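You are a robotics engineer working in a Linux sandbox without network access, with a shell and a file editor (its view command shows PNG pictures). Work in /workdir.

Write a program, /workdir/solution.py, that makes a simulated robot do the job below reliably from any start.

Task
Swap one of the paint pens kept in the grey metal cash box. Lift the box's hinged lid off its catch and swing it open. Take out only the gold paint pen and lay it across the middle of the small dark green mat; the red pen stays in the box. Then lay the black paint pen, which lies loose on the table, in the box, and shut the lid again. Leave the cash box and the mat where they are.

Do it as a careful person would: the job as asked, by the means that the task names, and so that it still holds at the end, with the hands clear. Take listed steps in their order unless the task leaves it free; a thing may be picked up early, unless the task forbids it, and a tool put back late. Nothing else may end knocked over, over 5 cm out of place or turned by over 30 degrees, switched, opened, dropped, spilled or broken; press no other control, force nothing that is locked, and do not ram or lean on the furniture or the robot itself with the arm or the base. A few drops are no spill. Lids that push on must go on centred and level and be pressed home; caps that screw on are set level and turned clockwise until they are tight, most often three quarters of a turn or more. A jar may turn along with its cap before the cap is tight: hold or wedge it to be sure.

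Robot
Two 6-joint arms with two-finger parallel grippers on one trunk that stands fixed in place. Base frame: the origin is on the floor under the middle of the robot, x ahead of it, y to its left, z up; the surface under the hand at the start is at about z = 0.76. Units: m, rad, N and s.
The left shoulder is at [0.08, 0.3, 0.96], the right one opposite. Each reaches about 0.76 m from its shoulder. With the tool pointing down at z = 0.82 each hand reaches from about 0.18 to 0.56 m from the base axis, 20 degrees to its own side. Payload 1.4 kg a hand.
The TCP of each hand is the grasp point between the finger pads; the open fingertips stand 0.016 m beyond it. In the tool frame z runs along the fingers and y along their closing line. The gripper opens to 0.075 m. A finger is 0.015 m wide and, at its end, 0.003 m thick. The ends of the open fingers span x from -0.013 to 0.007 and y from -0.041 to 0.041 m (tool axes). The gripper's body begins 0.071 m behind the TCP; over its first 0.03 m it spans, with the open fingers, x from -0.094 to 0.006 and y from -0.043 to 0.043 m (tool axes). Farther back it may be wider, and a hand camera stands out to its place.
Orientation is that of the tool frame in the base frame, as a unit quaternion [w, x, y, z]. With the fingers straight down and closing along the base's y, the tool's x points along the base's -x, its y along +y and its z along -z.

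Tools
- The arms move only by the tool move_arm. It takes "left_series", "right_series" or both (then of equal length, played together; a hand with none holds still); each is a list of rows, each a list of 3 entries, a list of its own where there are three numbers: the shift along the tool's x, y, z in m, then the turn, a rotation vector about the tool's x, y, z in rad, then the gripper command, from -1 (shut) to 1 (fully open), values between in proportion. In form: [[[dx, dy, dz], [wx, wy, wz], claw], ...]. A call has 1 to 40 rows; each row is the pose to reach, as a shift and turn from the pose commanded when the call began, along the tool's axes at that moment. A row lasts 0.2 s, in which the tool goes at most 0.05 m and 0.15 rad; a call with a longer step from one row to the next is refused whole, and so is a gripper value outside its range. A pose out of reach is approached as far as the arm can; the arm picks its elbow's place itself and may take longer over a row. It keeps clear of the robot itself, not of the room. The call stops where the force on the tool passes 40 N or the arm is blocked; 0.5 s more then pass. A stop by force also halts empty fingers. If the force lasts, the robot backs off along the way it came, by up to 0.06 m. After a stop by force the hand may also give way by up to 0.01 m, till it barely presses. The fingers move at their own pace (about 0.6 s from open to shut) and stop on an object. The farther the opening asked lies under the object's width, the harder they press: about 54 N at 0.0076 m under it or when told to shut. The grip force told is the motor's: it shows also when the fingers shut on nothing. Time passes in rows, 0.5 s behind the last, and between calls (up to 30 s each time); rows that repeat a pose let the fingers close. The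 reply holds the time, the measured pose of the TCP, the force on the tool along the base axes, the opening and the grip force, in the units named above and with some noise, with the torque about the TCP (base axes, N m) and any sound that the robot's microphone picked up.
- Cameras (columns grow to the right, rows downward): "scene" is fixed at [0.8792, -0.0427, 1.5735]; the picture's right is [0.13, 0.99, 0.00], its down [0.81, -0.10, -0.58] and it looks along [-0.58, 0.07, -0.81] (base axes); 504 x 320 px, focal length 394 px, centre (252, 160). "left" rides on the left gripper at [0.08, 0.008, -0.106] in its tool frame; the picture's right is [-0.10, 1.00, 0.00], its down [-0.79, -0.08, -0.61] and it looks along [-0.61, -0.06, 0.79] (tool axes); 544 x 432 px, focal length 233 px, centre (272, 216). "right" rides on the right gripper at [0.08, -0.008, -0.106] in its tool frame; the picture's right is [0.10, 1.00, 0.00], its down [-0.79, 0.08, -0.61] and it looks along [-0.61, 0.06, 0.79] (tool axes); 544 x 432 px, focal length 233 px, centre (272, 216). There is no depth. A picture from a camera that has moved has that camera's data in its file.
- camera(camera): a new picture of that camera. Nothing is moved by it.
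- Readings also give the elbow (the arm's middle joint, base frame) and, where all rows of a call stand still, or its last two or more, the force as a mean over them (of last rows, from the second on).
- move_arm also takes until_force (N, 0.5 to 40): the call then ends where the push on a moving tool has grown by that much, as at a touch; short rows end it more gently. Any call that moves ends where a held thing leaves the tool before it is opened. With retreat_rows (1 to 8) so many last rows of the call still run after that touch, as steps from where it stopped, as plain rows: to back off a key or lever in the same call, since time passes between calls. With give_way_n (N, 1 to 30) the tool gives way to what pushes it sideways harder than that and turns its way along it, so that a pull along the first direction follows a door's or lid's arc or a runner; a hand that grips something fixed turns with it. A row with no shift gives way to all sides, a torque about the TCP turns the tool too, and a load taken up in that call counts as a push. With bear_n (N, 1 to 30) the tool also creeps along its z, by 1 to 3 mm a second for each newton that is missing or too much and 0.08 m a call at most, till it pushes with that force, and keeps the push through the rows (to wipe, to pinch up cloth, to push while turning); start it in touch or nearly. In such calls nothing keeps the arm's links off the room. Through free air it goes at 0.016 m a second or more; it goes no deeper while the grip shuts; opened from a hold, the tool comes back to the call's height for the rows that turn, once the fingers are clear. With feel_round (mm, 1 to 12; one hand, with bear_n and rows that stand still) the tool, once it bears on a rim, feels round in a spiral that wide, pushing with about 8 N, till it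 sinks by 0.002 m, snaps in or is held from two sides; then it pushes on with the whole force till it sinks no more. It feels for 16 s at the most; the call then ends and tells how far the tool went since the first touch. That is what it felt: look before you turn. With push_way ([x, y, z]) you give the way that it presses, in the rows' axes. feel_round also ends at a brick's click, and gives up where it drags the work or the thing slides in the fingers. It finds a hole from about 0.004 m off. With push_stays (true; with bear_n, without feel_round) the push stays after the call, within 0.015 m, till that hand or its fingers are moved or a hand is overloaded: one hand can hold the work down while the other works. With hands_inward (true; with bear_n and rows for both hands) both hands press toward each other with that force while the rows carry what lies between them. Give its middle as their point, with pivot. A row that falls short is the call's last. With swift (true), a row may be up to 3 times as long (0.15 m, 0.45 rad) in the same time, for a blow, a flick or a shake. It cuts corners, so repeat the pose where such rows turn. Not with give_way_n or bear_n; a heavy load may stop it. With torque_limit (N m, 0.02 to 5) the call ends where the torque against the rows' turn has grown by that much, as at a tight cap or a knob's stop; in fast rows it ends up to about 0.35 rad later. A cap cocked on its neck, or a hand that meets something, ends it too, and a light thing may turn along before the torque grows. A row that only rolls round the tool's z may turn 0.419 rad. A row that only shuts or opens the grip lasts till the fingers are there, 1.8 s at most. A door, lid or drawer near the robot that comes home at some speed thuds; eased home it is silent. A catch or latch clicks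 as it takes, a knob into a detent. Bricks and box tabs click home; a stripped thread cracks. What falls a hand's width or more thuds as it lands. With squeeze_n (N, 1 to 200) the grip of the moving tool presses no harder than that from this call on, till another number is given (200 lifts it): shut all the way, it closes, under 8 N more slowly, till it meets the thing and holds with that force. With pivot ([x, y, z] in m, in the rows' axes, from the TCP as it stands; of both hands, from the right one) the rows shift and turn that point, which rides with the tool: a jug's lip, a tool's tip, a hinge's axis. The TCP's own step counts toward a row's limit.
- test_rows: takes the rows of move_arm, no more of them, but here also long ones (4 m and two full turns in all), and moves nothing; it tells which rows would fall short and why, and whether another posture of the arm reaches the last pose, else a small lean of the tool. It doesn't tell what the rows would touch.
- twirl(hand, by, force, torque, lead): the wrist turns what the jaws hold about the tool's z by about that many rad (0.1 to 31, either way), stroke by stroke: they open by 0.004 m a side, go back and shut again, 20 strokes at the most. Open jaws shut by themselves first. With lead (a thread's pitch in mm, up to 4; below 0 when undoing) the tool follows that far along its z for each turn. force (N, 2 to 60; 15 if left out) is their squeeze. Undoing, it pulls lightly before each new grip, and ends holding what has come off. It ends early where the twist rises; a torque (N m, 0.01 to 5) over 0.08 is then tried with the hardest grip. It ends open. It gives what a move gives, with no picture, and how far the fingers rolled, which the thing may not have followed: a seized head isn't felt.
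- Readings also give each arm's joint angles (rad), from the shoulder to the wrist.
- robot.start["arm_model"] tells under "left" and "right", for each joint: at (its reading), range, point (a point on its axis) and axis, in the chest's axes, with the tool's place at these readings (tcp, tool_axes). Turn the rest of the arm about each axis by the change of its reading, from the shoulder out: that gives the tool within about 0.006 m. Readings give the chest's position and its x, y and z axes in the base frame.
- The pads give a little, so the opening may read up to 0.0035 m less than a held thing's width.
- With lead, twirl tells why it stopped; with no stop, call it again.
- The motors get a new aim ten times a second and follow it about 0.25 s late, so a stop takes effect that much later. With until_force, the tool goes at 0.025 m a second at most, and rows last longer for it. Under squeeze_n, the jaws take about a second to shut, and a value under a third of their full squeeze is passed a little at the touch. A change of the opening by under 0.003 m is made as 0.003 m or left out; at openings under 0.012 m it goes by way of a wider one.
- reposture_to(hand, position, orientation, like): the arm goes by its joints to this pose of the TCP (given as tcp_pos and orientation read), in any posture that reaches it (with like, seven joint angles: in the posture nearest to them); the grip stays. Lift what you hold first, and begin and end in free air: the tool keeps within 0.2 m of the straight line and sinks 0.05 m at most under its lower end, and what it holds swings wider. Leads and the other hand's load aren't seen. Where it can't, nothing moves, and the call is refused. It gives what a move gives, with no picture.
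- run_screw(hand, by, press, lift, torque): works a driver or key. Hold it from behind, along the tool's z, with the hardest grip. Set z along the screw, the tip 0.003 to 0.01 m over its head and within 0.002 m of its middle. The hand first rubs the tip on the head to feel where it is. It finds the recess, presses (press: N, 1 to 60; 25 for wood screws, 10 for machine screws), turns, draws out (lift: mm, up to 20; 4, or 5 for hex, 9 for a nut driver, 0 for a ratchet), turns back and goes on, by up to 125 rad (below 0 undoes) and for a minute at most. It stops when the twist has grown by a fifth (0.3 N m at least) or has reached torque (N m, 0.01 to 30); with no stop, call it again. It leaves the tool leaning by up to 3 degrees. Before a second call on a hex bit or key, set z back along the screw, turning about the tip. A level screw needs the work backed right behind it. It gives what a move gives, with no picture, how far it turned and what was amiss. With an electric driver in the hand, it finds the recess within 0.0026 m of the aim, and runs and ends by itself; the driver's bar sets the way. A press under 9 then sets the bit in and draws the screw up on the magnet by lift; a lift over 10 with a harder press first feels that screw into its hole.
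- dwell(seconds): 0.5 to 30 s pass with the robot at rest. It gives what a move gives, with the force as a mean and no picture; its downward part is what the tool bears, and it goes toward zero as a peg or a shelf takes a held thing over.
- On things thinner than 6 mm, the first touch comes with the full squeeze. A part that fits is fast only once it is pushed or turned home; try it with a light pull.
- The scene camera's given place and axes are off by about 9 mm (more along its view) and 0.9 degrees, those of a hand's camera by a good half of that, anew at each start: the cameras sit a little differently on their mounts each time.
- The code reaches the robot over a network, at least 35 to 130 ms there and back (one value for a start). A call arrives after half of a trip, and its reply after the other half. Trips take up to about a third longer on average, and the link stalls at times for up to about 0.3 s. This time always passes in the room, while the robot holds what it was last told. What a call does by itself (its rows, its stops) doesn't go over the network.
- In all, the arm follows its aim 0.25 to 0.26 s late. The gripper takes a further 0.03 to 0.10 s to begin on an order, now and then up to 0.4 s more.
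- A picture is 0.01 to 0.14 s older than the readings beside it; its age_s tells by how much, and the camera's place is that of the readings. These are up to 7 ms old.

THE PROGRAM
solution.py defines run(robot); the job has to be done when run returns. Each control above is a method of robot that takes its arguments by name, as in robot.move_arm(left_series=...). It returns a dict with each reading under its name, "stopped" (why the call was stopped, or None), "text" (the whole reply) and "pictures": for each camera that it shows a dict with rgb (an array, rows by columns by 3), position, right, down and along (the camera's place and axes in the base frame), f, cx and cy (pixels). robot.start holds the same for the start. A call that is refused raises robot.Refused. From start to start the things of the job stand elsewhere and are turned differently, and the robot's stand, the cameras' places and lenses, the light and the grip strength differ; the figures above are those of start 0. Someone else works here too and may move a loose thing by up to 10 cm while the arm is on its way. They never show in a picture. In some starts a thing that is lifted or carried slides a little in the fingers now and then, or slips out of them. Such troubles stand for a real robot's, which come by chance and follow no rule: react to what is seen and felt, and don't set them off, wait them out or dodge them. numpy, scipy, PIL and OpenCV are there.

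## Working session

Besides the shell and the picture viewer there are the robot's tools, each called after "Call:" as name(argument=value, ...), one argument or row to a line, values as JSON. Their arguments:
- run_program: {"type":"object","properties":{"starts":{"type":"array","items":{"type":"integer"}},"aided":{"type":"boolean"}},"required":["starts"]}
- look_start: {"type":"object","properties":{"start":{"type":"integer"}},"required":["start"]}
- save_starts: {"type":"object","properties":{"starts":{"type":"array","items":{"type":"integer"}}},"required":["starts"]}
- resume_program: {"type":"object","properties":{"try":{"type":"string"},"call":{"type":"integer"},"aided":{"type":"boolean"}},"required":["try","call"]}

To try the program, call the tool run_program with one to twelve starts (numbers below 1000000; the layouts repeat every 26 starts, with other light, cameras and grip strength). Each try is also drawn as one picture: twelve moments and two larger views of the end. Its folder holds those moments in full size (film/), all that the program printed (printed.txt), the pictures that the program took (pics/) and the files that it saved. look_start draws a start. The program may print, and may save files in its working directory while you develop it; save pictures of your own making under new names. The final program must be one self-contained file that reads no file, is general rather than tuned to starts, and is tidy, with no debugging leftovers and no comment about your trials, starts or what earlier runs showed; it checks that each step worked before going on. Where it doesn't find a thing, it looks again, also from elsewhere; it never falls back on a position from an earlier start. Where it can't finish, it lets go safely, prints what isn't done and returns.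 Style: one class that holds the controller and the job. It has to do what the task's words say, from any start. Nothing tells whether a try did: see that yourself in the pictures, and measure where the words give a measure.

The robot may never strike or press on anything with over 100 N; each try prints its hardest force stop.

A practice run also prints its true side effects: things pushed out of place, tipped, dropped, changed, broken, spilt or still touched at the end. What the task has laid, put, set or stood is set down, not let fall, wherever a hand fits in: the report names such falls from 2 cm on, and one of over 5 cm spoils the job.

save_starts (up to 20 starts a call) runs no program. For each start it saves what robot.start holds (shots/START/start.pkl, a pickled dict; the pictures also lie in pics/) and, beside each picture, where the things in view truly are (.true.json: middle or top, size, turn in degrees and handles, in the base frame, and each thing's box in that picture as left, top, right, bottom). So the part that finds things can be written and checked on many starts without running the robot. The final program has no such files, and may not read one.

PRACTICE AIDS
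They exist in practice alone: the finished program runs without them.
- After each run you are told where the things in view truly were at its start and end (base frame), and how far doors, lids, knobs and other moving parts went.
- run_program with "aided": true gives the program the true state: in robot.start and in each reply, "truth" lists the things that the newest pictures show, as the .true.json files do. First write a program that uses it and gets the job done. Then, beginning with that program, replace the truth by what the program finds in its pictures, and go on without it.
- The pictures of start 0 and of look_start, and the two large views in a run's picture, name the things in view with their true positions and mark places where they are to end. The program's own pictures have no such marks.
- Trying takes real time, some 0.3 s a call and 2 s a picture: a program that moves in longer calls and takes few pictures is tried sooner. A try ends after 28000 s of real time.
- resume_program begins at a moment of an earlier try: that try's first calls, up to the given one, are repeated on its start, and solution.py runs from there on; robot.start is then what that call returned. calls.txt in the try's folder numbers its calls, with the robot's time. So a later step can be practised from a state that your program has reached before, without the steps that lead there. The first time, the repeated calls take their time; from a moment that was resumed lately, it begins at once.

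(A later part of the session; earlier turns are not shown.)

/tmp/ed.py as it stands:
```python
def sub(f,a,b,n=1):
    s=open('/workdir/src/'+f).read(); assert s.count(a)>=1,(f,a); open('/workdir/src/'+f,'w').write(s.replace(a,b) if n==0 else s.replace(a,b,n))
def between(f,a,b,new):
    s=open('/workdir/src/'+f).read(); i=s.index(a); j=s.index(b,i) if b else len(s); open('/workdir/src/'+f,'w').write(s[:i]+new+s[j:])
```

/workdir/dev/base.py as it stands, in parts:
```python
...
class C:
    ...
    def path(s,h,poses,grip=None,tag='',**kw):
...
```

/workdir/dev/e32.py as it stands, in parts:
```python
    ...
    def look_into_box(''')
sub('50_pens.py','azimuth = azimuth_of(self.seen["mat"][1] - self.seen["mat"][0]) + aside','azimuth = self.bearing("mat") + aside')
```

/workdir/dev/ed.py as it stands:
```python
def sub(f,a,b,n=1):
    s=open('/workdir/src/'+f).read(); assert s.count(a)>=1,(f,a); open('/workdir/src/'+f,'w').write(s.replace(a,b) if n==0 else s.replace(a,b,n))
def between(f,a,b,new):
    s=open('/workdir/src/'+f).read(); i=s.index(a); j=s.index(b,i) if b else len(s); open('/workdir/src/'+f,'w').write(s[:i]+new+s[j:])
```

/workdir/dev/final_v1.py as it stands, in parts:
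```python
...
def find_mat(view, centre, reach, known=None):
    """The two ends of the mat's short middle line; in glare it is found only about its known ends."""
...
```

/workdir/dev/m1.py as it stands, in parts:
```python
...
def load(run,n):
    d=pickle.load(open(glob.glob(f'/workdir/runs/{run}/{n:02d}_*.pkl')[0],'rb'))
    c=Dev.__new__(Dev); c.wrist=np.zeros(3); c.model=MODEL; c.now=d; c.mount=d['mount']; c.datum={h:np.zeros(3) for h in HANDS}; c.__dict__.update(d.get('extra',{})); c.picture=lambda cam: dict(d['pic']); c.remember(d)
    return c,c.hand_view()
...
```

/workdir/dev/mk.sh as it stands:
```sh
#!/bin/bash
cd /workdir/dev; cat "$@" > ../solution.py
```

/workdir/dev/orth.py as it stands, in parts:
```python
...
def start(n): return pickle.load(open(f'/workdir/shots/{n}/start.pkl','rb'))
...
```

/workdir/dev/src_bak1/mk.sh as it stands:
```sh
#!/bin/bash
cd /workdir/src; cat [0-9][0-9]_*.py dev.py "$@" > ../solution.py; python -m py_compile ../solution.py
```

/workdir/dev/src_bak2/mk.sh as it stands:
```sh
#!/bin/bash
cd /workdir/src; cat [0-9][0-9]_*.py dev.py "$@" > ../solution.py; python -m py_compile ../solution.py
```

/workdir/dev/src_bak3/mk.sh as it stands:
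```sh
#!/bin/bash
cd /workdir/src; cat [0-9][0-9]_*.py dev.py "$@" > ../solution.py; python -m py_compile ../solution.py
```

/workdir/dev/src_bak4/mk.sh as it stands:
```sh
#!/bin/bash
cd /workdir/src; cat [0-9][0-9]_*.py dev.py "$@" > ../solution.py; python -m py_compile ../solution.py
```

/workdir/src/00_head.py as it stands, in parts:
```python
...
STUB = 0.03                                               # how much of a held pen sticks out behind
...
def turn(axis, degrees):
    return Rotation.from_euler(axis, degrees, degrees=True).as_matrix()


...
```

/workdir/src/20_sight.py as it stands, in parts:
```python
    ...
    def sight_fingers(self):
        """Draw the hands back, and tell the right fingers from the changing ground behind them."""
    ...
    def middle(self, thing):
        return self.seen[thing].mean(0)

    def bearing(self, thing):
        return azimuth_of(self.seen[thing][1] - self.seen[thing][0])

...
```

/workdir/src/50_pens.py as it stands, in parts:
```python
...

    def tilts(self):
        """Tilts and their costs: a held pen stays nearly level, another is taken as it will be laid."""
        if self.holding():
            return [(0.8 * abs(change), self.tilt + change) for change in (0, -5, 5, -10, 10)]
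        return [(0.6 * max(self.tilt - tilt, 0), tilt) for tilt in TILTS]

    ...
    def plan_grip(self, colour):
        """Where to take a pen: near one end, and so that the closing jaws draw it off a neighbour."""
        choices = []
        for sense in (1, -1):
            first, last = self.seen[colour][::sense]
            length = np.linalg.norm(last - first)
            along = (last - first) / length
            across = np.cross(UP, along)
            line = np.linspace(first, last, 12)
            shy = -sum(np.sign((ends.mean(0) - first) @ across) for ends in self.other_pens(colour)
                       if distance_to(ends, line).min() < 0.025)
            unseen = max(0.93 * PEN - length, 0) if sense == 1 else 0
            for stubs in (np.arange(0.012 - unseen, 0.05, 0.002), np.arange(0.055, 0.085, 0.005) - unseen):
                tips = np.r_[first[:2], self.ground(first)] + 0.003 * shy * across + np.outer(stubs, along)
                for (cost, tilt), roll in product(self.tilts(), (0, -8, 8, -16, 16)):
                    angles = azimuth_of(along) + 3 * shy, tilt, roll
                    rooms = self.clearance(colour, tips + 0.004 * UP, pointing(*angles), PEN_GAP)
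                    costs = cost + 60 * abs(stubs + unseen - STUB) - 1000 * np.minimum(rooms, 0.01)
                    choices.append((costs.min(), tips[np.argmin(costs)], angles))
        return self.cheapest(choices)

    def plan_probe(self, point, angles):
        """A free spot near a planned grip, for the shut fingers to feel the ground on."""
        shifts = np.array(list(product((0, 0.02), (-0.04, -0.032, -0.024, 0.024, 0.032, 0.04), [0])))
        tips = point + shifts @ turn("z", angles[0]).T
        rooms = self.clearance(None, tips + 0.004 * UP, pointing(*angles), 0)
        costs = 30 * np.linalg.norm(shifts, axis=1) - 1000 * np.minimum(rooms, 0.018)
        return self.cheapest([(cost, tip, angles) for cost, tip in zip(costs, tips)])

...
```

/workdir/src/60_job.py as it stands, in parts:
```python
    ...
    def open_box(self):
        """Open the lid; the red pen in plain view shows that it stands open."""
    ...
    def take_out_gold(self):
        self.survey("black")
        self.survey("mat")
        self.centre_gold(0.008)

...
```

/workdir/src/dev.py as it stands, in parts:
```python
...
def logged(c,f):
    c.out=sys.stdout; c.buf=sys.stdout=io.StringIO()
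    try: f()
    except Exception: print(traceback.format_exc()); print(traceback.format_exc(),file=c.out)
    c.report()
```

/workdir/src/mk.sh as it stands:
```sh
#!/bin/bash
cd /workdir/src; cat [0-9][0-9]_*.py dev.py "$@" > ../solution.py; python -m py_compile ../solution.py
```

View /workdir/pics/v.png

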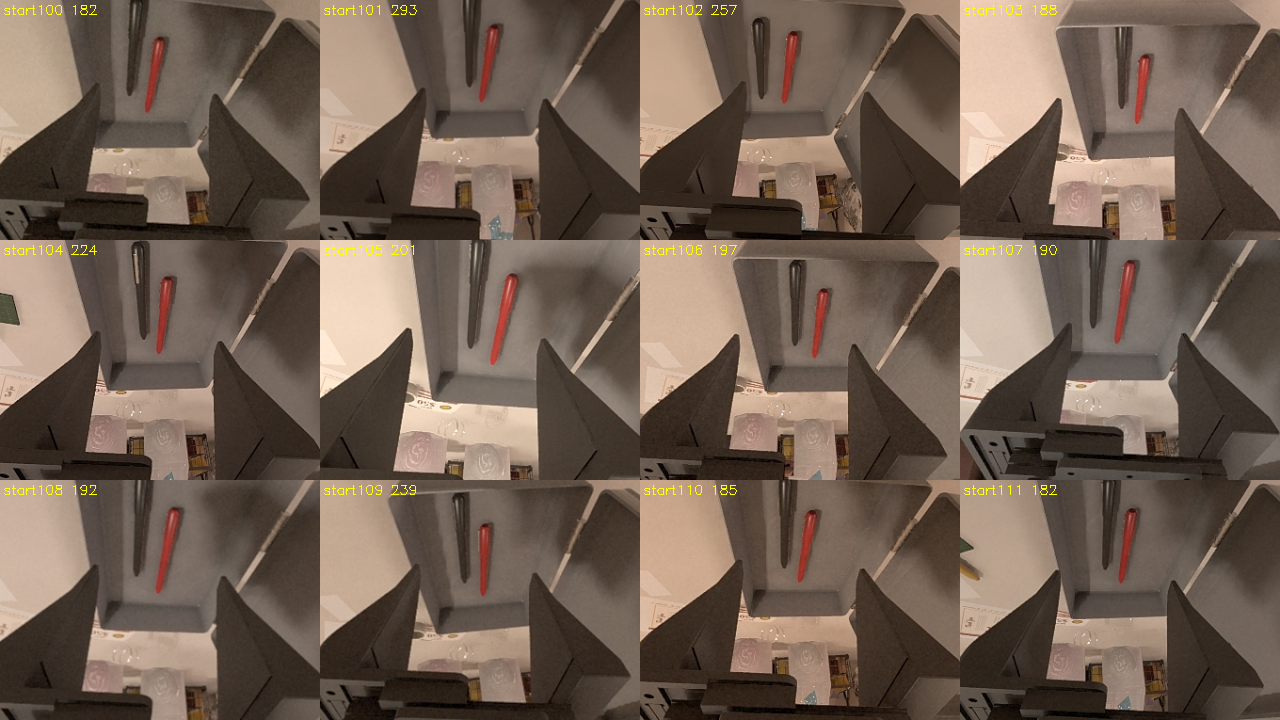

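View /workdir/pics/w.png

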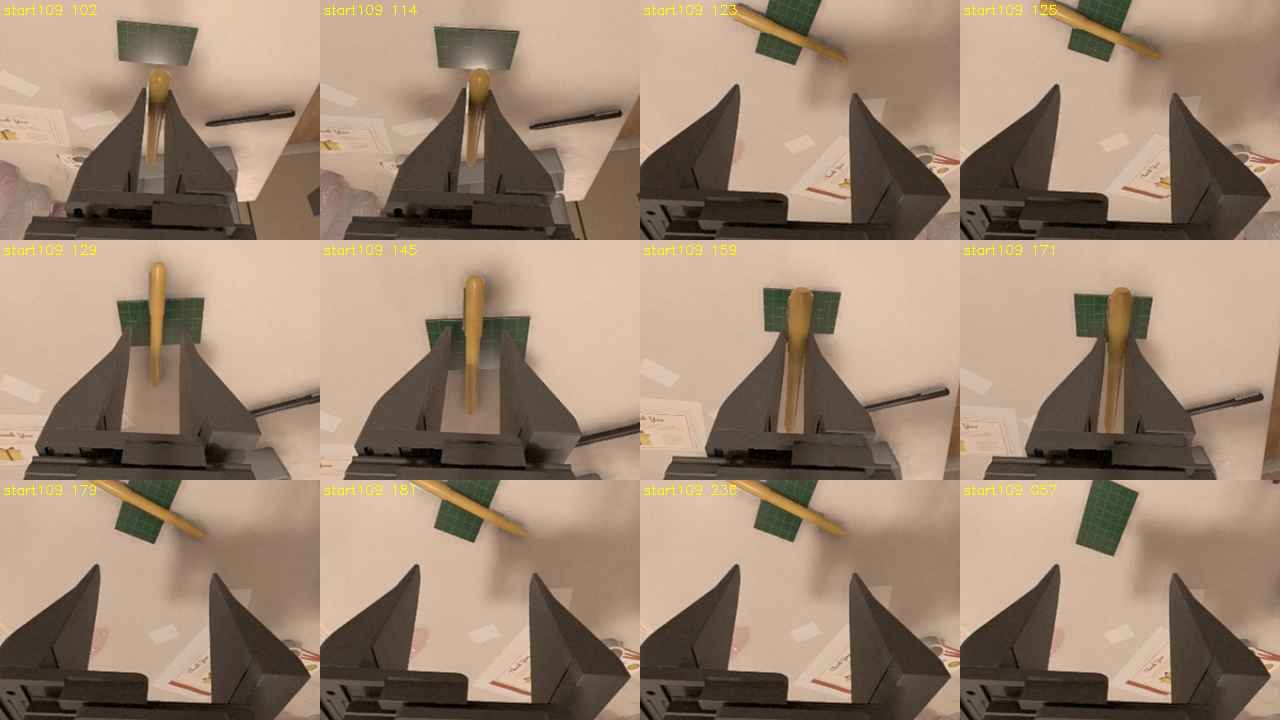

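```bash
cd /workdir; for s in 109 110 111 106 104 103; do echo -n "$s: "; awk '$1+0>0{if(p)d[NR]=$2-p; p=$2; n[NR]=$4; N=NR} END{for(i=N-17;i<=N;i++) printf "%s%.1f ", substr(n[i],1,1), d[i]; print ""}' runs/069_start$s/calls.txt; done; ls runs/069_start109/film; cat > src/t21.py <<'EOF'
def run(robot):
    r=robot.start
    print(r['text']); print({k:r[k] for k in r if k.startswith('left')})
    robot.camera(camera='scene'); robot.camera(camera='left'); robot.camera(camera='right')
EOF
cd src; ./mk.sh t21.py
```

```text
109: m0.8 m5.7 m3.5 c0.1 m2.1 m2.8 m1.7 m1.3 m2.2 m1.6 m2.3 m3.4 m1.4 m1.0 m1.0 m3.2 r0.8 r0.8 
110: c0.4 m3.7 m0.9 m5.6 m3.7 c0.1 m2.1 m2.9 m1.7 m1.9 m2.3 m1.6 m2.2 m3.7 m1.4 m1.1 m1.0 m3.4 
111: c0.3 m3.7 m0.7 m5.6 m3.6 c0.0 m2.1 m2.7 m1.6 m1.8 m2.2 m1.5 m2.2 m3.6 m1.5 m1.0 m0.9 m3.2 
106: c0.3 m3.8 m0.8 m5.6 m3.6 c0.2 m2.3 m2.9 m1.6 m2.0 m2.0 m1.6 m2.2 m3.7 m1.8 m1.0 m1.1 m3.2 
104: c0.4 m4.0 m0.8 m5.6 m3.7 c0.1 m2.1 m2.8 m1.6 m1.5 m2.0 m1.6 m2.3 m3.6 m1.5 m1.0 m1.0 m3.3 
103: c0.3 m3.7 m0.8 m5.5 m3.6 c0.0 m2.3 m2.7 m1.8 m1.4 m2.1 m1.6 m2.2 m3.7 m1.4 m0.9 m1.0 m3.1 
00_0s.png
01_14s.png
02_40s.png
03_60s.png
04_76s.png
05_99s.png
06_126s.png
07_161s.png
08_205s.png
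09_243s.png
10_304s.png
11_355s.png
```

```bash
cd /workdir/src; cat > t21.py <<'EOF'
def run(robot):
    print(robot.start['text'])
EOF
./mk.sh t21.py; grep -h "stopped" ../runs/0[5-6]*/log.txt | cut -c1-200 | sed 's/^ *[0-9.]* //' | sort | uniq -c
```

```text
      1 ['heard: click', 'stopped in row 11 (left hand): the force on the tool passed its limit at 40 N (the readings are from after the stop); the commanded pose is now the me']
      3 ['stopped in row 1 (right hand): the held thing left the tool; the commanded pose is now the measured one']
      1 ['stopped in row 16 (left hand): the arm was blocked (hand on something outside); the commanded pose is now the measured one']
      2 ['stopped in row 4 (right hand): the held thing left the tool; the commanded pose is now the measured one']
      5 ['stopped in row 5 (right hand): the held thing left the tool; the commanded pose is now the measured one']
```

Call:
resume_program(
  try="069_start109",
  call=218,
)

```text
start 109: the program ran to its end; ended at 347 s after 0 calls; force stops 1, the hardest at 40 N; side effects: cash box lid is still touched; picture: runs/070_start109/film.png
truly, at the start (base frame, m): cash box lid middle [0.52, 0.098, 0.836], turned to -0.0 degrees (shut 0.0, open 105.0); small craft mat middle [0.488, -0.258, 0.761], turned 159.0 degrees; paint pen middle [0.386, -0.08, 0.766], turned -90.0 degrees; paint pen cap middle [0.333, -0.081, 0.766], turned -90.0 degrees; cash box middle [0.52, 0.1, 0.786], turned 0.0 degrees; tape backing middle [0.624, -0.136, 0.76], its own corners [[0.66, -0.116, 0.76], [0.586, -0.12, 0.76], [0.588, -0.156, 0.76], [0.663, -0.152, 0.76]], 100% lying open; tape backing middle [0.677, -0.243, 0.76], its own corners [[0.68, -0.216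, 0.76], [0.653, -0.23, 0.76], [0.674, -0.269, 0.76], [0.701, -0.255, 0.76]], 100% lying open; 35 dollar hang tag middle [0.395, 0.587, 0.76], turned 180.0 degrees; 50 dollar hang tag middle [0.452, 0.587, 0.76], turned -177.0 degrees; 25 dollar hang tag middle [0.338, 0.587, 0.76], turned 177.0 degrees; water glass middle [0.35, -0.633, 0.813], turned -90.0 degrees; packed bath pouf middle [0.696, 0.517, 0.815], turned -86.0 degrees; body mist bottle middle [0.75, 0.459, 0.855], turned -85.0 degrees; fern gift bag middle [0.736, 0.501, 0.861]; bottle cap middle [0.744, 0.534, 0.914], turned -83.0 degrees; soap box middle [0.715, -0.556, 0.79], turned -164.0 degrees
truly, at the end (base frame, m): cash box lid middle [0.522, 0.103, 0.836], turned to -0.0 degrees (shut 0.0, open 105.0); paint pen middle [0.479, -0.257, 0.769], turned -27.0 degrees; small craft mat middle [0.474, -0.267, 0.761], turned 158.0 degrees; cash box middle [0.522, 0.105, 0.786], turned 0.0 degrees; paint pen cap middle [0.447, 0.077, 0.771], turned -90.0 degrees; tape backing middle [0.624, -0.136, 0.76], its own corners [[0.66, -0.116, 0.76], [0.586, -0.12, 0.76], [0.588, -0.156, 0.76], [0.663, -0.152, 0.76]], 100% lying open; tape roll middle [0.711, -0.03, 0.769], turned -90.0 degrees; 25 dollar price card middle [0.75, 0.027, 0.761], its own corners [[0.743, 0.077, 0.76], [0.71, -0.005, 0.76], [0.757, -0.024, 0.76], [0.791, 0.058, 0.76]], 100% lying open; 35 dollar price card middle [0.755, 0.022, 0.762], its own corners [[0.743, 0.071, 0.761], [0.719, -0.014, 0.761], [0.768, -0.028, 0.76], [0.792, 0.057, 0.761]], 100% lying open; paint pen cap middle [0.456, -0.304, 0.769], turned -27.0 degrees; 50 dollar price card middle [0.76, 0.016, 0.762], its own corners [[0.744, 0.065, 0.762], [0.726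, -0.022, 0.761], [0.776, -0.032, 0.76], [0.794, 0.055, 0.761]], 100% lying open; tape backing middle [0.677, -0.243, 0.76], its own corners [[0.68, -0.216, 0.76], [0.653, -0.23, 0.76], [0.674, -0.269, 0.76], [0.701, -0.255, 0.76]], 100% lying open; leaflet middle [0.776, -0.146, 0.761], its own corners [[0.866, -0.127, 0.76], [0.728, -0.068, 0.76], [0.687, -0.165, 0.76], [0.824, -0.224, 0.76]], 100% lying open; leaflet middle [0.778, -0.15, 0.762], its own corners [[0.869, -0.139, 0.761], [0.737, -0.068, 0.761], [0.687, -0.161, 0.761], [0.819, -0.232, 0.761]], 100% lying open; cellophane sleeve middle [0.774, -0.162, 0.76], its own corners [[0.89, -0.147, 0.76], [0.722, -0.058, 0.76], [0.658, -0.177, 0.76], [0.826, -0.266, 0.76]], 100% lying open; curling ribbon coil middle [0.826, 0.057, 0.779]
truly, parts that move: cash box lid turns from 0 (shut) to 105 (open) degrees: -0 at the start, -0 to 105 on the way, -0 at the end
clock: 346.6
left_tcp_pos: [0.4934, 0.1011, 0.8627]
left_orientation: [0.297, -0.002, 0.955, -0.005]
left_wrist_force: [1.4, 0.6, 1.4]
left_torque: [-0.08, 0.22, -0.01]
left_finger_gap: 0.0078
left_grasp_force: 17.5
left_joint angles: [0.483, 0.532, 0.0, 1.684, 0.375, 1.831, 0.415]
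left_elbow: [0.196, 0.2282, 1.187]
right_tcp_pos: [0.4973, -0.0365, 0.8895]
right_orientation: [0.076, 0.074, 0.776, 0.622]
right_wrist_force: [0.0, 0.1, -0.9]
right_torque: [0.0, 0.02, 0.01]
right_finger_gap: 0.0751
right_grasp_force: 0.0
right_joint angles: [0.211, 0.819, 0.0, 1.784, -0.546, 0.478, 1.105]
right_elbow: [0.2681, -0.2548, 1.14]
left joints allow a turn about the tool's z of: [2.443, -1.571]
chest position: [0.0, 0.0003, 0.9602]
chest axes: [[1.0, 0.0, 0.0], [0.0, 1.0, 0.0], [0.0, 0.0, 1.0]]
stops so far: 1, the hardest at 40 N
```

Call:
resume_program(
  try="069_start109",
  call=214,
)

```text
start 109: the program ran to its end; ended at 337 s after 0 calls; force stops 0; side effects: cash box lid is still touched; picture: runs/071_start109/film.png
truly, at the start (base frame, m): cash box lid middle [0.52, 0.098, 0.836], turned to -0.0 degrees (shut 0.0, open 105.0); small craft mat middle [0.488, -0.258, 0.761], turned 159.0 degrees; paint pen middle [0.386, -0.08, 0.766], turned -90.0 degrees; paint pen cap middle [0.333, -0.081, 0.766], turned -90.0 degrees; cash box middle [0.52, 0.1, 0.786], turned 0.0 degrees; tape backing middle [0.624, -0.136, 0.76], its own corners [[0.66, -0.116, 0.76], [0.586, -0.12, 0.76], [0.588, -0.156, 0.76], [0.663, -0.152, 0.76]], 100% lying open; tape backing middle [0.677, -0.243, 0.76], its own corners [[0.68, -0.216, 0.76], [0.653, -0.23, 0.76], [0.674, -0.269, 0.76], [0.701, -0.255, 0.76]], 100% lying open; 35 dollar hang tag middle [0.395, 0.587, 0.76], turned 180.0 degrees; 50 dollar hang tag middle [0.452, 0.587, 0.76], turned -177.0 degrees; 25 dollar hang tag middle [0.338, 0.587, 0.76], turned 177.0 degrees; water glass middle [0.35, -0.633, 0.813], turned -90.0 degrees; packed bath pouf middle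 [0.696, 0.517, 0.815], turned -86.0 degrees; body mist bottle middle [0.75, 0.459, 0.855], turned -85.0 degrees; fern gift bag middle [0.736, 0.501, 0.861]; bottle cap middle [0.744, 0.534, 0.914], turned -83.0 degrees; soap box middle [0.715, -0.556, 0.79], turned -164.0 degrees
truly, at the end (base frame, m): cash box lid middle [0.524, 0.109, 0.857], turned to 13.8 degrees (shut 0.0, open 105.0); paint pen middle [0.479, -0.257, 0.769], turned -27.0 degrees; small craft mat middle [0.474, -0.267, 0.761], turned 158.0 degrees; paint pen middle [0.502, 0.075, 0.77], turned -90.0 degrees; cash box top [0.524, 0.104, 0.764], turned 0.0 degrees; cash box middle [0.524, 0.104, 0.786], turned 0.0 degrees; paint pen cap middle [0.487, 0.103, 0.77], turned -90.0 degrees; paint pen middle [0.54, 0.104, 0.77], turned -90.0 degrees; paint pen cap middle [0.449, 0.075, 0.771], turned -90.0 degrees; tape backing middle [0.624, -0.136, 0.76], its own corners [[0.66, -0.116, 0.76], [0.586, -0.12, 0.76], [0.588, -0.156, 0.76], [0.663, -0.152, 0.76]], 100% lying open; leaflet middle [0.776, -0.146, 0.761], its own corners [[0.866, -0.127, 0.76], [0.728, -0.068, 0.76], [0.687, -0.165, 0.76], [0.824, -0.224, 0.76]], 100% lying open; tape backing middle [0.677, -0.243, 0.76], its own corners [[0.68, -0.216, 0.76], [0.653, -0.23, 0.76], [0.674, -0.269, 0.76], [0.701, -0.255, 0.76]], 100% lying open; leaflet middle [0.778, -0.15, 0.762], its own corners [[0.869, -0.139, 0.761], [0.737, -0.068, 0.761], [0.687, -0.161, 0.761], [0.819, -0.232, 0.761]], 100% lying open; cellophane sleeve middle [0.774, -0.162, 0.76], its own corners [[0.89, -0.147, 0.76], [0.722, -0.058, 0.76], [0.658, -0.177, 0.76], [0.826, -0.266, 0.76]], 100% lying open; paint pen cap middle [0.456, -0.304, 0.769], turned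 -27.0 degrees; body mist bottle middle [0.75, 0.459, 0.855], turned -85.0 degrees
truly, parts that move: cash box lid turns from 0 (shut) to 105 (open) degrees: -0 at the start, -0 to 105 on the way, 13.8 at the end
clock: 337.1
left_tcp_pos: [0.4961, 0.1163, 0.8808]
left_orientation: [0.295, -0.035, 0.945, -0.133]
left_wrist_force: [-2.1, 0.4, 4.3]
left_mean force: [-2.46, 0.2, 4.71]
left_torque: [0.07, -0.03, 0.12]
left_finger_gap: 0.0078
left_grasp_force: 17.5
left_joint angles: [0.353, 0.424, 0.0, 1.82, 0.239, 1.552, 0.435]
left_elbow: [0.181, 0.256, 1.201]
right_tcp_pos: [0.4952, 0.0473, 0.8919]
right_orientation: [0.077, 0.07, 0.777, 0.621]
right_wrist_force: [3.0, 2.8, -4.9]
right_mean force: [3.06, 2.46, -4.86]
right_torque: [0.16, -0.11, 0.04]
right_finger_gap: 0.0751
right_grasp_force: 0.2
right_joint angles: [0.384, 0.885, 0.0, 1.67, -0.609, 0.632, 1.23]
right_elbow: [0.268, -0.2161, 1.127]
left joints allow a turn about the tool's z of: [2.618, -1.571]
chest position: [0.0, 0.0003, 0.9602]
chest axes: [[1.0, 0.0, 0.0], [0.0, 1.0, 0.0], [0.0, 0.0, 1.0]]
```

Call:
resume_program(
  try="069_start109",
  call=217,
)

```text
start 109: the program ran to its end; ended at 343 s after 0 calls; force stops 1, the hardest at 40 N; side effects: cash box lid is still touched; picture: runs/072_start109/film.png
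truly, at the start (base frame, m): cash box lid middle [0.52, 0.098, 0.836], turned to -0.0 degrees (shut 0.0, open 105.0); small craft mat middle [0.488, -0.258, 0.761], turned 159.0 degrees; paint pen middle [0.386, -0.08, 0.766], turned -90.0 degrees; paint pen cap middle [0.333, -0.081, 0.766], turned -90.0 degrees; cash box middle [0.52, 0.1, 0.786], turned 0.0 degrees; tape backing middle [0.624, -0.136, 0.76], its own corners [[0.66, -0.116, 0.76], [0.586, -0.12, 0.76], [0.588, -0.156, 0.76], [0.663, -0.152, 0.76]], 100% lying open; tape backing middle [0.677, -0.243, 0.76], its own corners [[0.68, -0.216, 0.76], [0.653, -0.23, 0.76], [0.674, -0.269, 0.76], [0.701, -0.255, 0.76]], 100% lying open; 35 dollar hang tag middle [0.395, 0.587, 0.76], turned 180.0 degrees; 50 dollar hang tag middle [0.452, 0.587, 0.76], turned -177.0 degrees; 25 dollar hang tag middle [0.338, 0.587, 0.76], turned 177.0 degrees; water glass middle [0.35, -0.633, 0.813], turned -90.0 degrees; packed bath pouf middle [0.696, 0.517, 0.815], turned -86.0 degrees; body mist bottle middle [0.75, 0.459, 0.855], turned -85.0 degrees; fern gift bag middle [0.736, 0.501, 0.861]; bottle cap middle [0.744, 0.534, 0.914], turned -83.0 degrees; soap box middle [0.715, -0.556, 0.79], turned -164.0 degrees
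truly, at the end (base frame, m): cash box lid middle [0.522, 0.103, 0.836], turned to -0.0 degrees (shut 0.0, open 105.0); paint pen middle [0.479, -0.257, 0.769], turned -27.0 degrees; small craft mat middle [0.474, -0.267, 0.761], turned 158.0 degrees; cash box middle [0.522, 0.105, 0.786], turned 0.0 degrees; paint pen cap middle [0.447, 0.077, 0.771], turned -90.0 degrees; tape backing middle [0.624, -0.136, 0.76], its own corners [[0.66, -0.116, 0.76], [0.586, -0.12, 0.76], [0.588, -0.156, 0.76], [0.663, -0.152, 0.76]], 100% lying open; tape roll middle [0.711, -0.03, 0.769], turned -90.0 degrees; 25 dollar price card middle [0.75, 0.027, 0.761], its own corners [[0.743, 0.077, 0.76], [0.71, -0.005, 0.76], [0.757, -0.024, 0.76], [0.791, 0.058, 0.76]], 100% lying open; 35 dollar price card middle [0.755, 0.022, 0.762], its own corners [[0.743, 0.071, 0.761], [0.719, -0.014, 0.761], [0.768, -0.028, 0.76], [0.792, 0.057, 0.761]], 100% lying open; paint pen cap middle [0.456, -0.304, 0.769], turned -27.0 degrees; 50 dollar price card middle [0.76, 0.016, 0.762], its own corners [[0.744, 0.065, 0.762], [0.726, -0.022, 0.761], [0.776, -0.032, 0.76], [0.794, 0.055, 0.761]], 100% lying open; leaflet middle [0.776, -0.146, 0.761], its own corners [[0.866, -0.127, 0.76], [0.728, -0.068, 0.76], [0.687, -0.165, 0.76], [0.824, -0.224, 0.76]], 100% lying open; leaflet middle [0.778, -0.15, 0.762], its own corners [[0.869, -0.139, 0.761], [0.737, -0.068, 0.761], [0.687, -0.161, 0.761], [0.819, -0.232, 0.761]], 100% lying open; cellophane sleeve middle [0.774, -0.162, 0.76], its own corners [[0.89, -0.147, 0.76], [0.722, -0.058, 0.76], [0.658, -0.177, 0.76], [0.826, -0.266, 0.76]], 100% lying open; curling ribbon coil middle [0.826, 0.057, 0.779]; packed bath pouf middle [0.919,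 -0.014, 0.814], turned -93.0 degrees
truly, parts that move: cash box lid turns from 0 (shut) to 105 (open) degrees: -0 at the start, -0 to 14.3 on the way, -0 at the end
clock: 343.2
left_tcp_pos: [0.4937, 0.1027, 0.8628]
left_orientation: [0.3, -0.01, 0.954, -0.028]
left_wrist_force: [0.1, 0.8, -0.3]
left_torque: [0.02, 0.09, 0.0]
left_finger_gap: 0.0078
left_grasp_force: 17.5
left_joint angles: [0.464, 0.511, 0.0, 1.726, 0.328, 1.784, 0.421]
left_elbow: [0.193, 0.2332, 1.19]
right_tcp_pos: [0.4973, -0.0365, 0.8894]
right_orientation: [0.077, 0.075, 0.776, 0.622]
right_wrist_force: [-0.3, 0.1, -0.7]
right_torque: [0.0, 0.02, 0.01]
right_finger_gap: 0.0751
right_grasp_force: 0.0
right_joint angles: [0.211, 0.819, 0.0, 1.784, -0.546, 0.478, 1.105]
right_elbow: [0.2681, -0.2548, 1.14]
left joints allow a turn about the tool's z of: [2.443, -1.571]
chest position: [0.0, 0.0003, 0.9602]
chest axes: [[1.0, 0.0, 0.0], [0.0, 1.0, 0.0], [0.0, 0.0, 1.0]]
heard: click
stops so far: 1, the hardest at 40 N
stopped in row 8 (left hand): the force on the tool passed its limit at 40 N (the readings are from after the stop); the commanded pose is now the measured one
```

```bash
cd /workdir; grep -B6 -A3 "passed its limit at 40" runs/0[5-6]*/log.txt | cut -c1-220
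```

```text
runs/053_start8/log.txt-208.6 pic 20 spot red [417. 101. 555. 101.]
runs/053_start8/log.txt-208.6 pic 20 spot black [382.  70. 523.  70.]
runs/053_start8/log.txt-218.8 sweep left 68 R [-12.7  41.1 191.6] [0.4 1.5 0.2] L [-20.  59. 197.] [ 1. -1. -1.] lid 62.8 box [ 7. -3.] moved [5. 1.] -2.0 0
runs/053_start8/log.txt-222.3 sweep right 22 R [-17.9 -51.6  94.9] [-0.4 -1.9  2.2] L [-20.  59. 197.] [ 1. -1. -1.] lid 16.0 box [ 7. -4.] moved [5. 0.] -2.0 0
runs/053_start8/log.txt-230.5 handle 0.0078 21.5 R [-17.7 -54.1  91.4] [-0.2 -0.9  3.2] L [ -2.   5. 112.] [ 3. -1. -6.] lid 14.8 box [ 8. -4.] moved [6. 0.] -3.0 0
runs/053_start8/log.txt-232.0 sweep left 22.89535155377206 R [-17.3 -53.   96.7] [-0.1 -0.8  1.9] L [  3.  16. 119.] [-1.  3.  6.] lid 18.1 box [11.  1.] moved [9. 5.] -4.0 0
runs/053_start8/log.txt:    236.2 ['heard: click', 'stopped in row 11 (left hand): the force on the tool passed its limit at 40 N (the readings are from after the stop); the commanded pose is now the me']
runs/053_start8/log.txt-236.2 sweep left 0 R [ -15.4 -137.4   96. ] [ 0.  -0.2  0.7] L [-1.  1. 92.] [0. 0. 0.] lid -0.0 box [9. 3.] moved [7. 7.] -4.0 0
runs/053_start8/log.txt-241.9 shut R [ -15.4 -137.4   96.1] [-0.  -0.3  0.4] L [ -0.   3. 128.] [-1. -0.  2.] lid -0.0 box [11.  0.] moved [9. 4.] -3.0 0
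runs/053_start8/log.txt-The gold pen lies across the mat, the black pen is in the box and the lid is shut.
```

```bash
cd /workdir; cat > dev/m2.py <<'EOF'
import sys,json,glob,cv2,numpy as np
sys.path.insert(0,'/workdir/dev')
import final_v1 as S
run=sys.argv[1]; c=np.array([float(sys.argv[2]),float(sys.argv[3]),0.76])
for f in sorted(glob.glob(f'/workdir/runs/{run}/pics/*_right.png')):
    j=json.load(open(f[:-3]+'json'))
    if 'position' not in j and 'camera' in j: j=j['camera']
    v={k:np.array(j[k]) if isinstance(j[k],list) else j[k] for k in j}; v['rgb']=cv2.imread(f)[...,::-1]
    if f.endswith('002_right.png'): print(j)
    try:
        if np.linalg.norm(v['position'][:2]-c[:2])>0.16: continue
        e=S.find_mat(v,c,0.06)
        print(f[-13:],(v['position']*1000).round(),v['along'].round(2),None if e is None else (e.mean(0)[:2]*1000).round(1))
    except KeyError as e: print('key',e,list(j)); break
EOF
python dev/m2.py 069_start109 0.488 -0.258
```

```text
{'position': [0.2199, -0.3458, 1.0407], 'right': [-0.0919, 0.9958, -0.0026], 'down': [0.7862, 0.0741, 0.6135], 'along': [0.6111, 0.0543, -0.7897], 'f': 232.9, 'cx': 272.0, 'cy': 216.0, 'age_s': 0.116}
057_right.png [ 407. -251. 1008.] [ 0.62  0.05 -0.78] [ 491.2 -263.3]
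102_right.png [ 461. -407.  947.] [ 0.16  0.83 -0.54] [ 499.2 -260.2]
114_right.png [ 458. -404.  935.] [ 0.18  0.83 -0.53] [ 496.8 -260.9]
123_right.png [ 402. -262.  997.] [ 0.68  0.08 -0.73] [ 490.2 -263.8]
125_right.png [ 406. -254.  997.] [ 0.68  0.09 -0.73] [ 491.2 -263.8]
129_right.png [ 461. -357.  946.] [ 0.19  0.59 -0.79] [ 493.8 -259.8]
145_right.png [ 460. -357.  907.] [ 0.17  0.58 -0.79] [ 491.1 -262.6]
159_right.png [ 462. -368.  976.] [ 0.13  0.59 -0.79] [ 485.1 -267.3]
171_right.png [ 451. -370.  972.] [ 0.13  0.59 -0.8 ] [ 482.2 -268.5]
179_right.png [ 411. -266. 1005.] [ 0.62  0.06 -0.79] [ 478.1 -275. ]
181_right.png [ 413. -263. 1004.] [ 0.62  0.06 -0.79] [ 477.9 -273.5]
236_right.png [ 412. -261. 1007.] [ 0.62  0.05 -0.78] [ 477.6 -273.5]
```

```bash
cd /workdir/dev; python - <<'EOF'
from ed import *
sub('50_pens.py','''    def tilts(self):''','''    def mat_costs(self, tips):
        """Costs that keep the fingertips off the mat, which they would slide."""
        local = np.abs((tips - self.middle("mat")) @ turn("z", self.bearing("mat")))
        return 200 * np.maximum(0.025 - np.max(local[:, :2] - [0.025, 0.04], axis=1), 0)

    def tilts(self):''')
sub('50_pens.py','''                for (cost, tilt), roll in product(self.tilts(), (0, -8, 8, -16, 16)):
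''','''                fixed = 60 * abs(stubs + unseen - STUB) + self.mat_costs(tips)
                for (cost, tilt), roll in product(self.tilts(), (0, -8, 8, -16, 16)):
''')
sub('50_pens.py','''costs = cost + 60 * abs(stubs + unseen - STUB) - 1000 * np.minimum(rooms, 0.01)''','''costs = cost + fixed - 1000 * np.minimum(rooms, 0.01)''')
sub('50_pens.py','''        costs = 30 * np.linalg.norm(shifts, axis=1) - 1000 * np.minimum(rooms, 0.018)''','''        costs = 30 * np.linalg.norm(shifts, axis=1) + self.mat_costs(tips) - 1000 * np.minimum(rooms, 0.018)''')
EOF
cd ../src; cat > t22.py <<'EOF'
class T(Dev):
    n=0
    def gold_offset(self):
        r=super().gold_offset()
        if np.isfinite(r):
            self.n+=1
            if self.n<=2: return 0.03
        return r
def run(robot):
    c=T(robot)
    def f(): c.sight_fingers(); c.open_box(); c.take_out_gold()
    logged(c,f); print([l for l in c.buf.getvalue().split('\n') if ' stub ' in l][:0],[l.split()[2][:5] for l in c.buf.getvalue().split('\n') if ' stub ' in l])
EOF
./mk.sh t22.py
```

```text
(no output)
```

Call:
run_program(
  starts=[109,63,103],
  aided=true,
)

```text
start 109: the program ran to its end; ended at 314 s after 204 calls; force stops 0; side effects: none; picture: runs/073_start109/film.png
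truly, at the start (base frame, m): cash box lid middle [0.52, 0.098, 0.836], turned to -0.0 degrees (shut 0.0, open 105.0); small craft mat middle [0.488, -0.258, 0.761], turned 159.0 degrees; paint pen middle [0.386, -0.08, 0.766], turned -90.0 degrees; paint pen cap middle [0.333, -0.081, 0.766], turned -90.0 degrees; cash box middle [0.52, 0.1, 0.786], turned 0.0 degrees; tape backing middle [0.624, -0.136, 0.76], its own corners [[0.66, -0.116, 0.76], [0.586, -0.12, 0.76], [0.588, -0.156, 0.76], [0.663, -0.152, 0.76]], 100% lying open; tape backing middle [0.677, -0.243, 0.76], its own corners [[0.68, -0.216, 0.76], [0.653, -0.23, 0.76], [0.674, -0.269, 0.76], [0.701, -0.255, 0.76]], 100% lying open; 35 dollar hang tag middle [0.395, 0.587, 0.76], turned 180.0 degrees; 50 dollar hang tag middle [0.452, 0.587, 0.76], turned -177.0 degrees; 25 dollar hang tag middle [0.338, 0.587, 0.76], turned 177.0 degrees; water glass middle [0.35, -0.633, 0.813], turned -90.0 degrees; packed bath pouf middle [0.696, 0.517, 0.815], turned -86.0 degrees; body mist bottle middle [0.75, 0.459, 0.855], turned -85.0 degrees; fern gift bag middle [0.736, 0.501, 0.861]; bottle cap middle [0.744, 0.534, 0.914], turned -83.0 degrees; soap box middle [0.715, -0.556, 0.79], turned -164.0 degrees
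truly, at the end (base frame, m): cash box lid middle [0.526, 0.239, 0.894], turned to 105.0 degrees (shut 0.0, open 105.0); paint pen middle [0.493, -0.249, 0.769], turned -20.0 degrees; small craft mat middle [0.485, -0.259, 0.761], turned 159.0 degrees; paint pen middle [0.386, -0.08, 0.766], turned -90.0 degrees; cash box top [0.526, 0.109, 0.764], turned 0.0 degrees; paint pen cap middle [0.472, -0.297, 0.77], turned -20.0 degrees; tape backing middle [0.624, -0.136, 0.76], its own corners [[0.66, -0.116, 0.76], [0.586, -0.12, 0.76], [0.588, -0.156, 0.76], [0.663, -0.152, 0.76]], 100% lying open; tape backing middle [0.677, -0.243, 0.76], its own corners [[0.68, -0.216, 0.76], [0.653, -0.23, 0.76], [0.674, -0.269, 0.76], [0.701, -0.255, 0.76]], 100% lying open; paint pen cap middle [0.489, 0.108, 0.77], turned -90.0 degrees; cash box middle [0.526, 0.109, 0.786], turned 0.0 degrees; paint pen middle [0.542, 0.109, 0.77], turned -90.0 degrees; paint pen cap middle [0.333, -0.081, 0.766], turned -90.0 degrees; cellophane sleeve middle [0.774, -0.162, 0.76], its own corners [[0.89, -0.147, 0.76], [0.722, -0.058, 0.76], [0.658, -0.177, 0.76], [0.826, -0.266, 0.76]], 100% lying open; leaflet middle [0.776, -0.146, 0.761], its own corners [[0.866, -0.127, 0.76], [0.728, -0.068, 0.76], [0.687, -0.165, 0.76], [0.824, -0.224, 0.76]], 100% lying open; leaflet middle [0.778, -0.15, 0.762], its own corners [[0.869, -0.139, 0.761], [0.737, -0.068, 0.761], [0.687, -0.161, 0.761], [0.819, -0.232, 0.761]], 100% lying open; packed bath pouf middle [0.696, 0.517, 0.815], turned -86.0 degrees
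truly, parts that move: cash box lid turns from 0 (shut) to 105 (open) degrees: -0 at the start, -0 to 105 on the way, 105 at the end
8.6 again [0. 0. 0.] R [ -10.5 -142.8  113. ] [-0.4 -0.6  0.4] L [-14. 144. 116.] [1. 0. 0.] lid -0.0 box [ 10. -19.] moved [0. 0.] 0.0 0
40.7 off follow 0.0027 R [-14.  -67.1  65.7] [0.1 3.2 1.1] L [-16.  80.  34.] [ 0. -3.  1.] lid 4.9 box [14. -5.] moved [4. 3.] 1.0 0
114.7 grip 0.0136 45.8 [-0.0004 -0.0006  0.0057] pen[494, 89, 10]/-93.0/90 mat[488, -258, 1]/159.0/0 pen[386, -80, 6]/-90.0/90 pen[542, 109, 10]/-90.0/90
155.4 off 0.0142 pen[499, -246, 9]/-28.0/88 mat[486, -258, 1]/159.0/0 pen[386, -80, 6]/-90.0/90 pen[542, 109, 10]/-90.0/90
199.9 grip 0.0133 44.3 [ 0.     -0.0004 -0.0004] pen[501, -247, 8]/-30.0/88 mat[486, -258, 1]/159.0/0 pen[386, -80, 6]/-90.0/90 pen[542, 109, 10]/-90.0/90
235.3 off 0.0067 pen[492, -250, 9]/-18.0/89 mat[486, -258, 1]/159.0/0 pen[386, -80, 6]/-90.0/90 pen[542, 109, 10]/-90.0/90
278.9 grip 0.0116 42.3 [-0.     -0.      0.0009] pen[494, -250, 8]/-20.0/89 mat[486, -258, 1]/159.0/0 pen[386, -80, 6]/-90.0/90 pen[542, 109, 10]/-90.0/90
314.0 off 0.0095 pen[493, -249, 9]/-20.0/89 mat[485, -259, 1]/159.0/0 pen[386, -80, 6]/-90.0/90 pen[542, 109, 10]/-90.0/90
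[] ['0.029', '0.03', '0.03', '0.011', '0.012', '0.018', '0.018']

start 63: the program ran to its end; ended at 298 s after 202 calls; force stops 0; side effects: none; picture: runs/073_start63/film.png
truly, at the start (base frame, m): cash box lid middle [0.47, 0.098, 0.836], turned to -0.0 degrees (shut 0.0, open 105.0); small craft mat middle [0.465, -0.062, 0.761], turned 30.0 degrees; paint pen middle [0.336, -0.08, 0.766], turned -90.0 degrees; cash box middle [0.47, 0.1, 0.786], turned 0.0 degrees; tape backing middle [0.627, -0.243, 0.76], its own corners [[0.63, -0.216, 0.76], [0.603, -0.23, 0.76], [0.624, -0.269, 0.76], [0.651, -0.255, 0.76]], 100% lying open; tape backing middle [0.574, -0.136, 0.76], its own corners [[0.61, -0.116, 0.76], [0.536, -0.12, 0.76], [0.538, -0.156, 0.76], [0.613, -0.152, 0.76]], 100% lying open; paint pen cap middle [0.283, -0.081, 0.766], turned -90.0 degrees; ribbon offcut middle [0.64, -0.367, 0.762]; 50 dollar hang tag middle [0.402, 0.587, 0.76], turned -177.0 degrees; 35 dollar hang tag middle [0.345, 0.587, 0.76], turned 180.0 degrees; paper scrap middle [0.633, -0.502, 0.761], its own corners [[0.679, -0.466, 0.76], [0.574, -0.5, 0.76], [0.586, -0.538, 0.76], [0.691, -0.504, 0.76]], 100% lying open; packed bath pouf middle [0.646, 0.517, 0.815], turned -86.0 degrees; fern gift bow middle [0.653, 0.491, 0.986], turned -88.0 degrees; body mist bottle middle [0.7, 0.459, 0.855], turned -85.0 degrees; clear cap middle [0.7, 0.459, 0.934], turned -85.0 degrees; fern gift bag middle [0.686, 0.501, 0.861]
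truly, at the end (base frame, m): cash box lid middle [0.47, 0.242, 0.894], turned to 105.0 degrees (shut 0.0, open 105.0); paint pen middle [0.462, -0.065, 0.768], turned -149.0 degrees; small craft mat middle [0.465, -0.062, 0.761], turned 30.0 degrees; paint pen middle [0.336, -0.08, 0.766], turned -90.0 degrees; cash box top [0.474, 0.112, 0.764], turned 2.0 degrees; paint pen cap middle [0.435, -0.02, 0.768], turned -149.0 degrees; tape backing middle [0.574, -0.136, 0.76], its own corners [[0.61, -0.116, 0.76], [0.536, -0.12, 0.76], [0.538, -0.156, 0.76], [0.613, -0.152, 0.76]], 100% lying open; cash box middle [0.474, 0.112, 0.786], turned 2.0 degrees; paint pen cap middle [0.438, 0.11, 0.77], turned -88.0 degrees; paint pen middle [0.49, 0.112, 0.77], turned -88.0 degrees; tape roll middle [0.661, -0.03, 0.769], turned -90.0 degrees; tape backing middle [0.627, -0.243, 0.76], its own corners [[0.63, -0.216, 0.76], [0.603, -0.23, 0.76], [0.624, -0.269, 0.76], [0.651, -0.255, 0.76]], 100% lying open; 25 dollar price card middle [0.7, 0.027, 0.761], its own corners [[0.693, 0.077, 0.76], [0.66, -0.005, 0.76], [0.707, -0.024, 0.76], [0.741, 0.058, 0.76]], 100% lying open; 35 dollar price card middle [0.705, 0.022, 0.762], its own corners [[0.693, 0.071, 0.761], [0.669, -0.014, 0.761], [0.718, -0.028, 0.76], [0.742, 0.057, 0.761]], 100% lying open; 50 dollar price card middle [0.71, 0.016, 0.762], its own corners [[0.694, 0.065, 0.762], [0.676, -0.022, 0.761], [0.726, -0.032, 0.76], [0.744, 0.055, 0.761]], 100% lying open; fern gift bow middle [0.653, 0.491, 0.986], turned -88.0 degrees
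truly, parts that move: cash box lid turns from 0 (shut) to 105 (open) degrees: -0 at the start, -0 to 105 on the way, 105 at the end
8.8 again [ 0.001 -0.     0.   ] R [ -13.2 -143.2  104.8] [ 0.1 -0.7  1.5] L [-15. 143. 116.] [1. 1. 1.] lid -0.0 box [  3. -23.] moved [0. 0.] 0.0 0
42.0 off follow 0.0034 R [-10.9 -66.4  73.5] [-0.8  2.1  1.7] L [-16.  79.  36.] [ 0. -4.  1.] lid 5.1 box [ 6. -7.] moved [3. 5.] 3.0 0
109.6 grip 0.0131 53.5 [-0.0005  0.0004  0.0063] pen[442, 91, 10]/-90.0/90 mat[465, -62, 1]/30.0/0 pen[336, -80, 6]/-90.0/90 pen[490, 112, 10]/-88.0/90
142.1 off 0.0070 pen[469, -60, 8]/-148.0/90 mat[465, -62, 1]/30.0/0 pen[336, -80, 6]/-90.0/90 pen[490, 112, 10]/-88.0/90
187.0 grip 0.0131 52.8 [-0.0012 -0.0017  0.0011] pen[469, -60, 9]/-148.0/90 mat[465, -62, 1]/30.0/0 pen[336, -80, 6]/-90.0/90 pen[490, 112, 10]/-88.0/90
221.6 off 0.0052 pen[467, -62, 8]/-146.0/90 mat[465, -62, 1]/30.0/0 pen[336, -80, 6]/-90.0/90 pen[490, 112, 10]/-88.0/90
262.9 grip 0.0131 52.2 [-0.0014 -0.0009  0.002 ] pen[468, -61, 9]/-146.0/90 mat[465, -62, 1]/30.0/0 pen[336, -80, 6]/-90.0/90 pen[490, 112, 10]/-88.0/90
297.5 off 0.0049 pen[462, -65, 8]/-149.0/90 mat[465, -62, 1]/30.0/0 pen[336, -80, 6]/-90.0/90 pen[490, 112, 10]/-88.0/90
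[] ['0.028', '0.028', '0.02', '0.02', '0.021', '0.022']

start 103: the program ran to its end; ended at 314 s after 206 calls; force stops 0; side effects: none; picture: runs/073_start103/film.png
truly, at the start (base frame, m): cash box lid middle [0.57, 0.048, 0.836], turned to -0.0 degrees (shut 0.0, open 105.0); paint pen middle [0.536, 0.033, 0.77], turned -90.0 degrees; small craft mat middle [0.575, -0.329, 0.761], turned 12.0 degrees; paint pen middle [0.436, -0.13, 0.766], turned -90.0 degrees; paint pen cap middle [0.383, -0.131, 0.766], turned -90.0 degrees; 25 dollar hang tag middle [0.388, 0.537, 0.76], turned 177.0 degrees; 35 dollar hang tag middle [0.445, 0.537, 0.76], turned 180.0 degrees; 50 dollar hang tag middle [0.502, 0.537, 0.76], turned -177.0 degrees; paint pen cap middle [0.484, 0.032, 0.77], turned -90.0 degrees; cash box middle [0.57, 0.05, 0.786], turned 0.0 degrees; tape backing middle [0.674, -0.186, 0.76], its own corners [[0.71, -0.166, 0.76], [0.636, -0.17, 0.76], [0.638, -0.206, 0.76], [0.713, -0.202, 0.76]], 100% lying open; tape backing middle [0.727, -0.293, 0.76], its own corners [[0.73, -0.266, 0.76], [0.703, -0.28, 0.76], [0.724, -0.319, 0.76], [0.751, -0.305, 0.76]], 100% lying open; ribbon offcut middle [0.74, -0.417, 0.762]; water glass middle [0.4, -0.683, 0.813], turned -90.0 degrees; fern gift bag middle [0.786, 0.451, 0.861]; paper scrap middle [0.733, -0.552, 0.761], its own corners [[0.779, -0.516, 0.76], [0.674, -0.55, 0.76], [0.686, -0.588, 0.76], [0.791, -0.554, 0.76]], 100% lying open
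truly, at the end (base frame, m): cash box lid middle [0.57, 0.193, 0.894], turned to 105.0 degrees (shut 0.0, open 105.0); paint pen middle [0.575, -0.329, 0.768], turned -166.0 degrees; small craft mat middle [0.575, -0.329, 0.761], turned 12.0 degrees; paint pen middle [0.436, -0.13, 0.766], turned -90.0 degrees; paint pen cap middle [0.563, -0.278, 0.769], turned -166.0 degrees; tape backing middle [0.727, -0.293, 0.76], its own corners [[0.73, -0.266, 0.76], [0.703, -0.28, 0.76], [0.724, -0.319, 0.76], [0.751, -0.305, 0.76]], 100% lying open; tape backing middle [0.674, -0.186, 0.76], its own corners [[0.71, -0.166, 0.76], [0.636, -0.17, 0.76], [0.638, -0.206, 0.76], [0.713, -0.202, 0.76]], 100% lying open; cash box middle [0.576, 0.063, 0.786], turned 3.0 degrees; paint pen middle [0.592, 0.064, 0.77], turned -87.0 degrees; ribbon offcut middle [0.74, -0.417, 0.762]; paint pen cap middle [0.383, -0.131, 0.766], turned -90.0 degrees; paper scrap middle [0.733, -0.552, 0.761], its own corners [[0.779, -0.516, 0.76], [0.674, -0.55, 0.76], [0.686, -0.588, 0.76], [0.791, -0.554, 0.76]], 100% lying open; cellophane sleeve middle [0.824, -0.212, 0.76], its own corners [[0.94, -0.197, 0.76], [0.772, -0.108, 0.76], [0.708, -0.227, 0.76], [0.876, -0.316, 0.76]], 100% lying open; leaflet middle [0.828, -0.2, 0.762], its own corners [[0.919, -0.189, 0.761], [0.787, -0.118, 0.761], [0.737, -0.211, 0.761], [0.869, -0.282, 0.761]], 100% lying open; leaflet middle [0.826, -0.196, 0.761], its own corners [[0.916, -0.177, 0.76], [0.778, -0.118, 0.76], [0.737, -0.215, 0.76], [0.874, -0.274, 0.76]], 100% lying open; fern gift bag middle [0.786, 0.451, 0.861]
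truly, parts that move: cash box lid turns from 0 (shut) to 105 (open) degrees: -0 at the start, -0 to 105 on the way, 105 at the end
8.4 again [-0.    -0.001  0.   ] R [ -12.2 -142.2  114.1] [-0.5 -0.9  0.3] L [-13. 142. 116.] [-1.  1.  1.] lid -0.0 box [ 13. -20.] moved [0. 0.] 0.0 0
41.6 off follow 0.0027 R [-10.6 -65.5  73.7] [-0.4  3.   1.1] L [-15.  78.  39.] [-0. -3.  0.] lid 5.0 box [16. -0.] moved [3. 5.] 2.0 0
114.2 grip 0.0132 51.0 [0.0005 0.0011 0.0056] pen[544, 41, 10]/-91.0/90 mat[575, -329, 1]/12.0/0 pen[436, -130, 6]/-90.0/90 pen[592, 64, 10]/-87.0/90
152.5 off 0.0107 pen[585, -332, 8]/-166.0/90 mat[575, -329, 1]/12.0/0 pen[436, -130, 6]/-90.0/90 pen[592, 64, 10]/-87.0/90
198.6 grip 0.0116 50.9 [0.0017 0.     0.0041] pen[586, -332, 9]/-167.0/90 mat[575, -329, 1]/12.0/0 pen[436, -130, 6]/-90.0/90 pen[592, 64, 10]/-87.0/90
234.5 off 0.0075 pen[577, -328, 8]/-165.0/90 mat[575, -329, 1]/12.0/0 pen[436, -130, 6]/-90.0/90 pen[592, 64, 10]/-87.0/90
277.6 grip 0.0114 50.2 [-0.002   0.001   0.0015] pen[575, -329, 8]/-166.0/90 mat[575, -329, 1]/12.0/0 pen[436, -130, 6]/-90.0/90 pen[592, 64, 10]/-87.0/90
313.9 off 0.0059 pen[575, -329, 8]/-166.0/90 mat[575, -329, 1]/12.0/0 pen[436, -130, 6]/-90.0/90 pen[592, 64, 10]/-87.0/90
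[] ['0.032', '0.032', '0.034', '0.017', '0.017', '0.017', '0.016']
```

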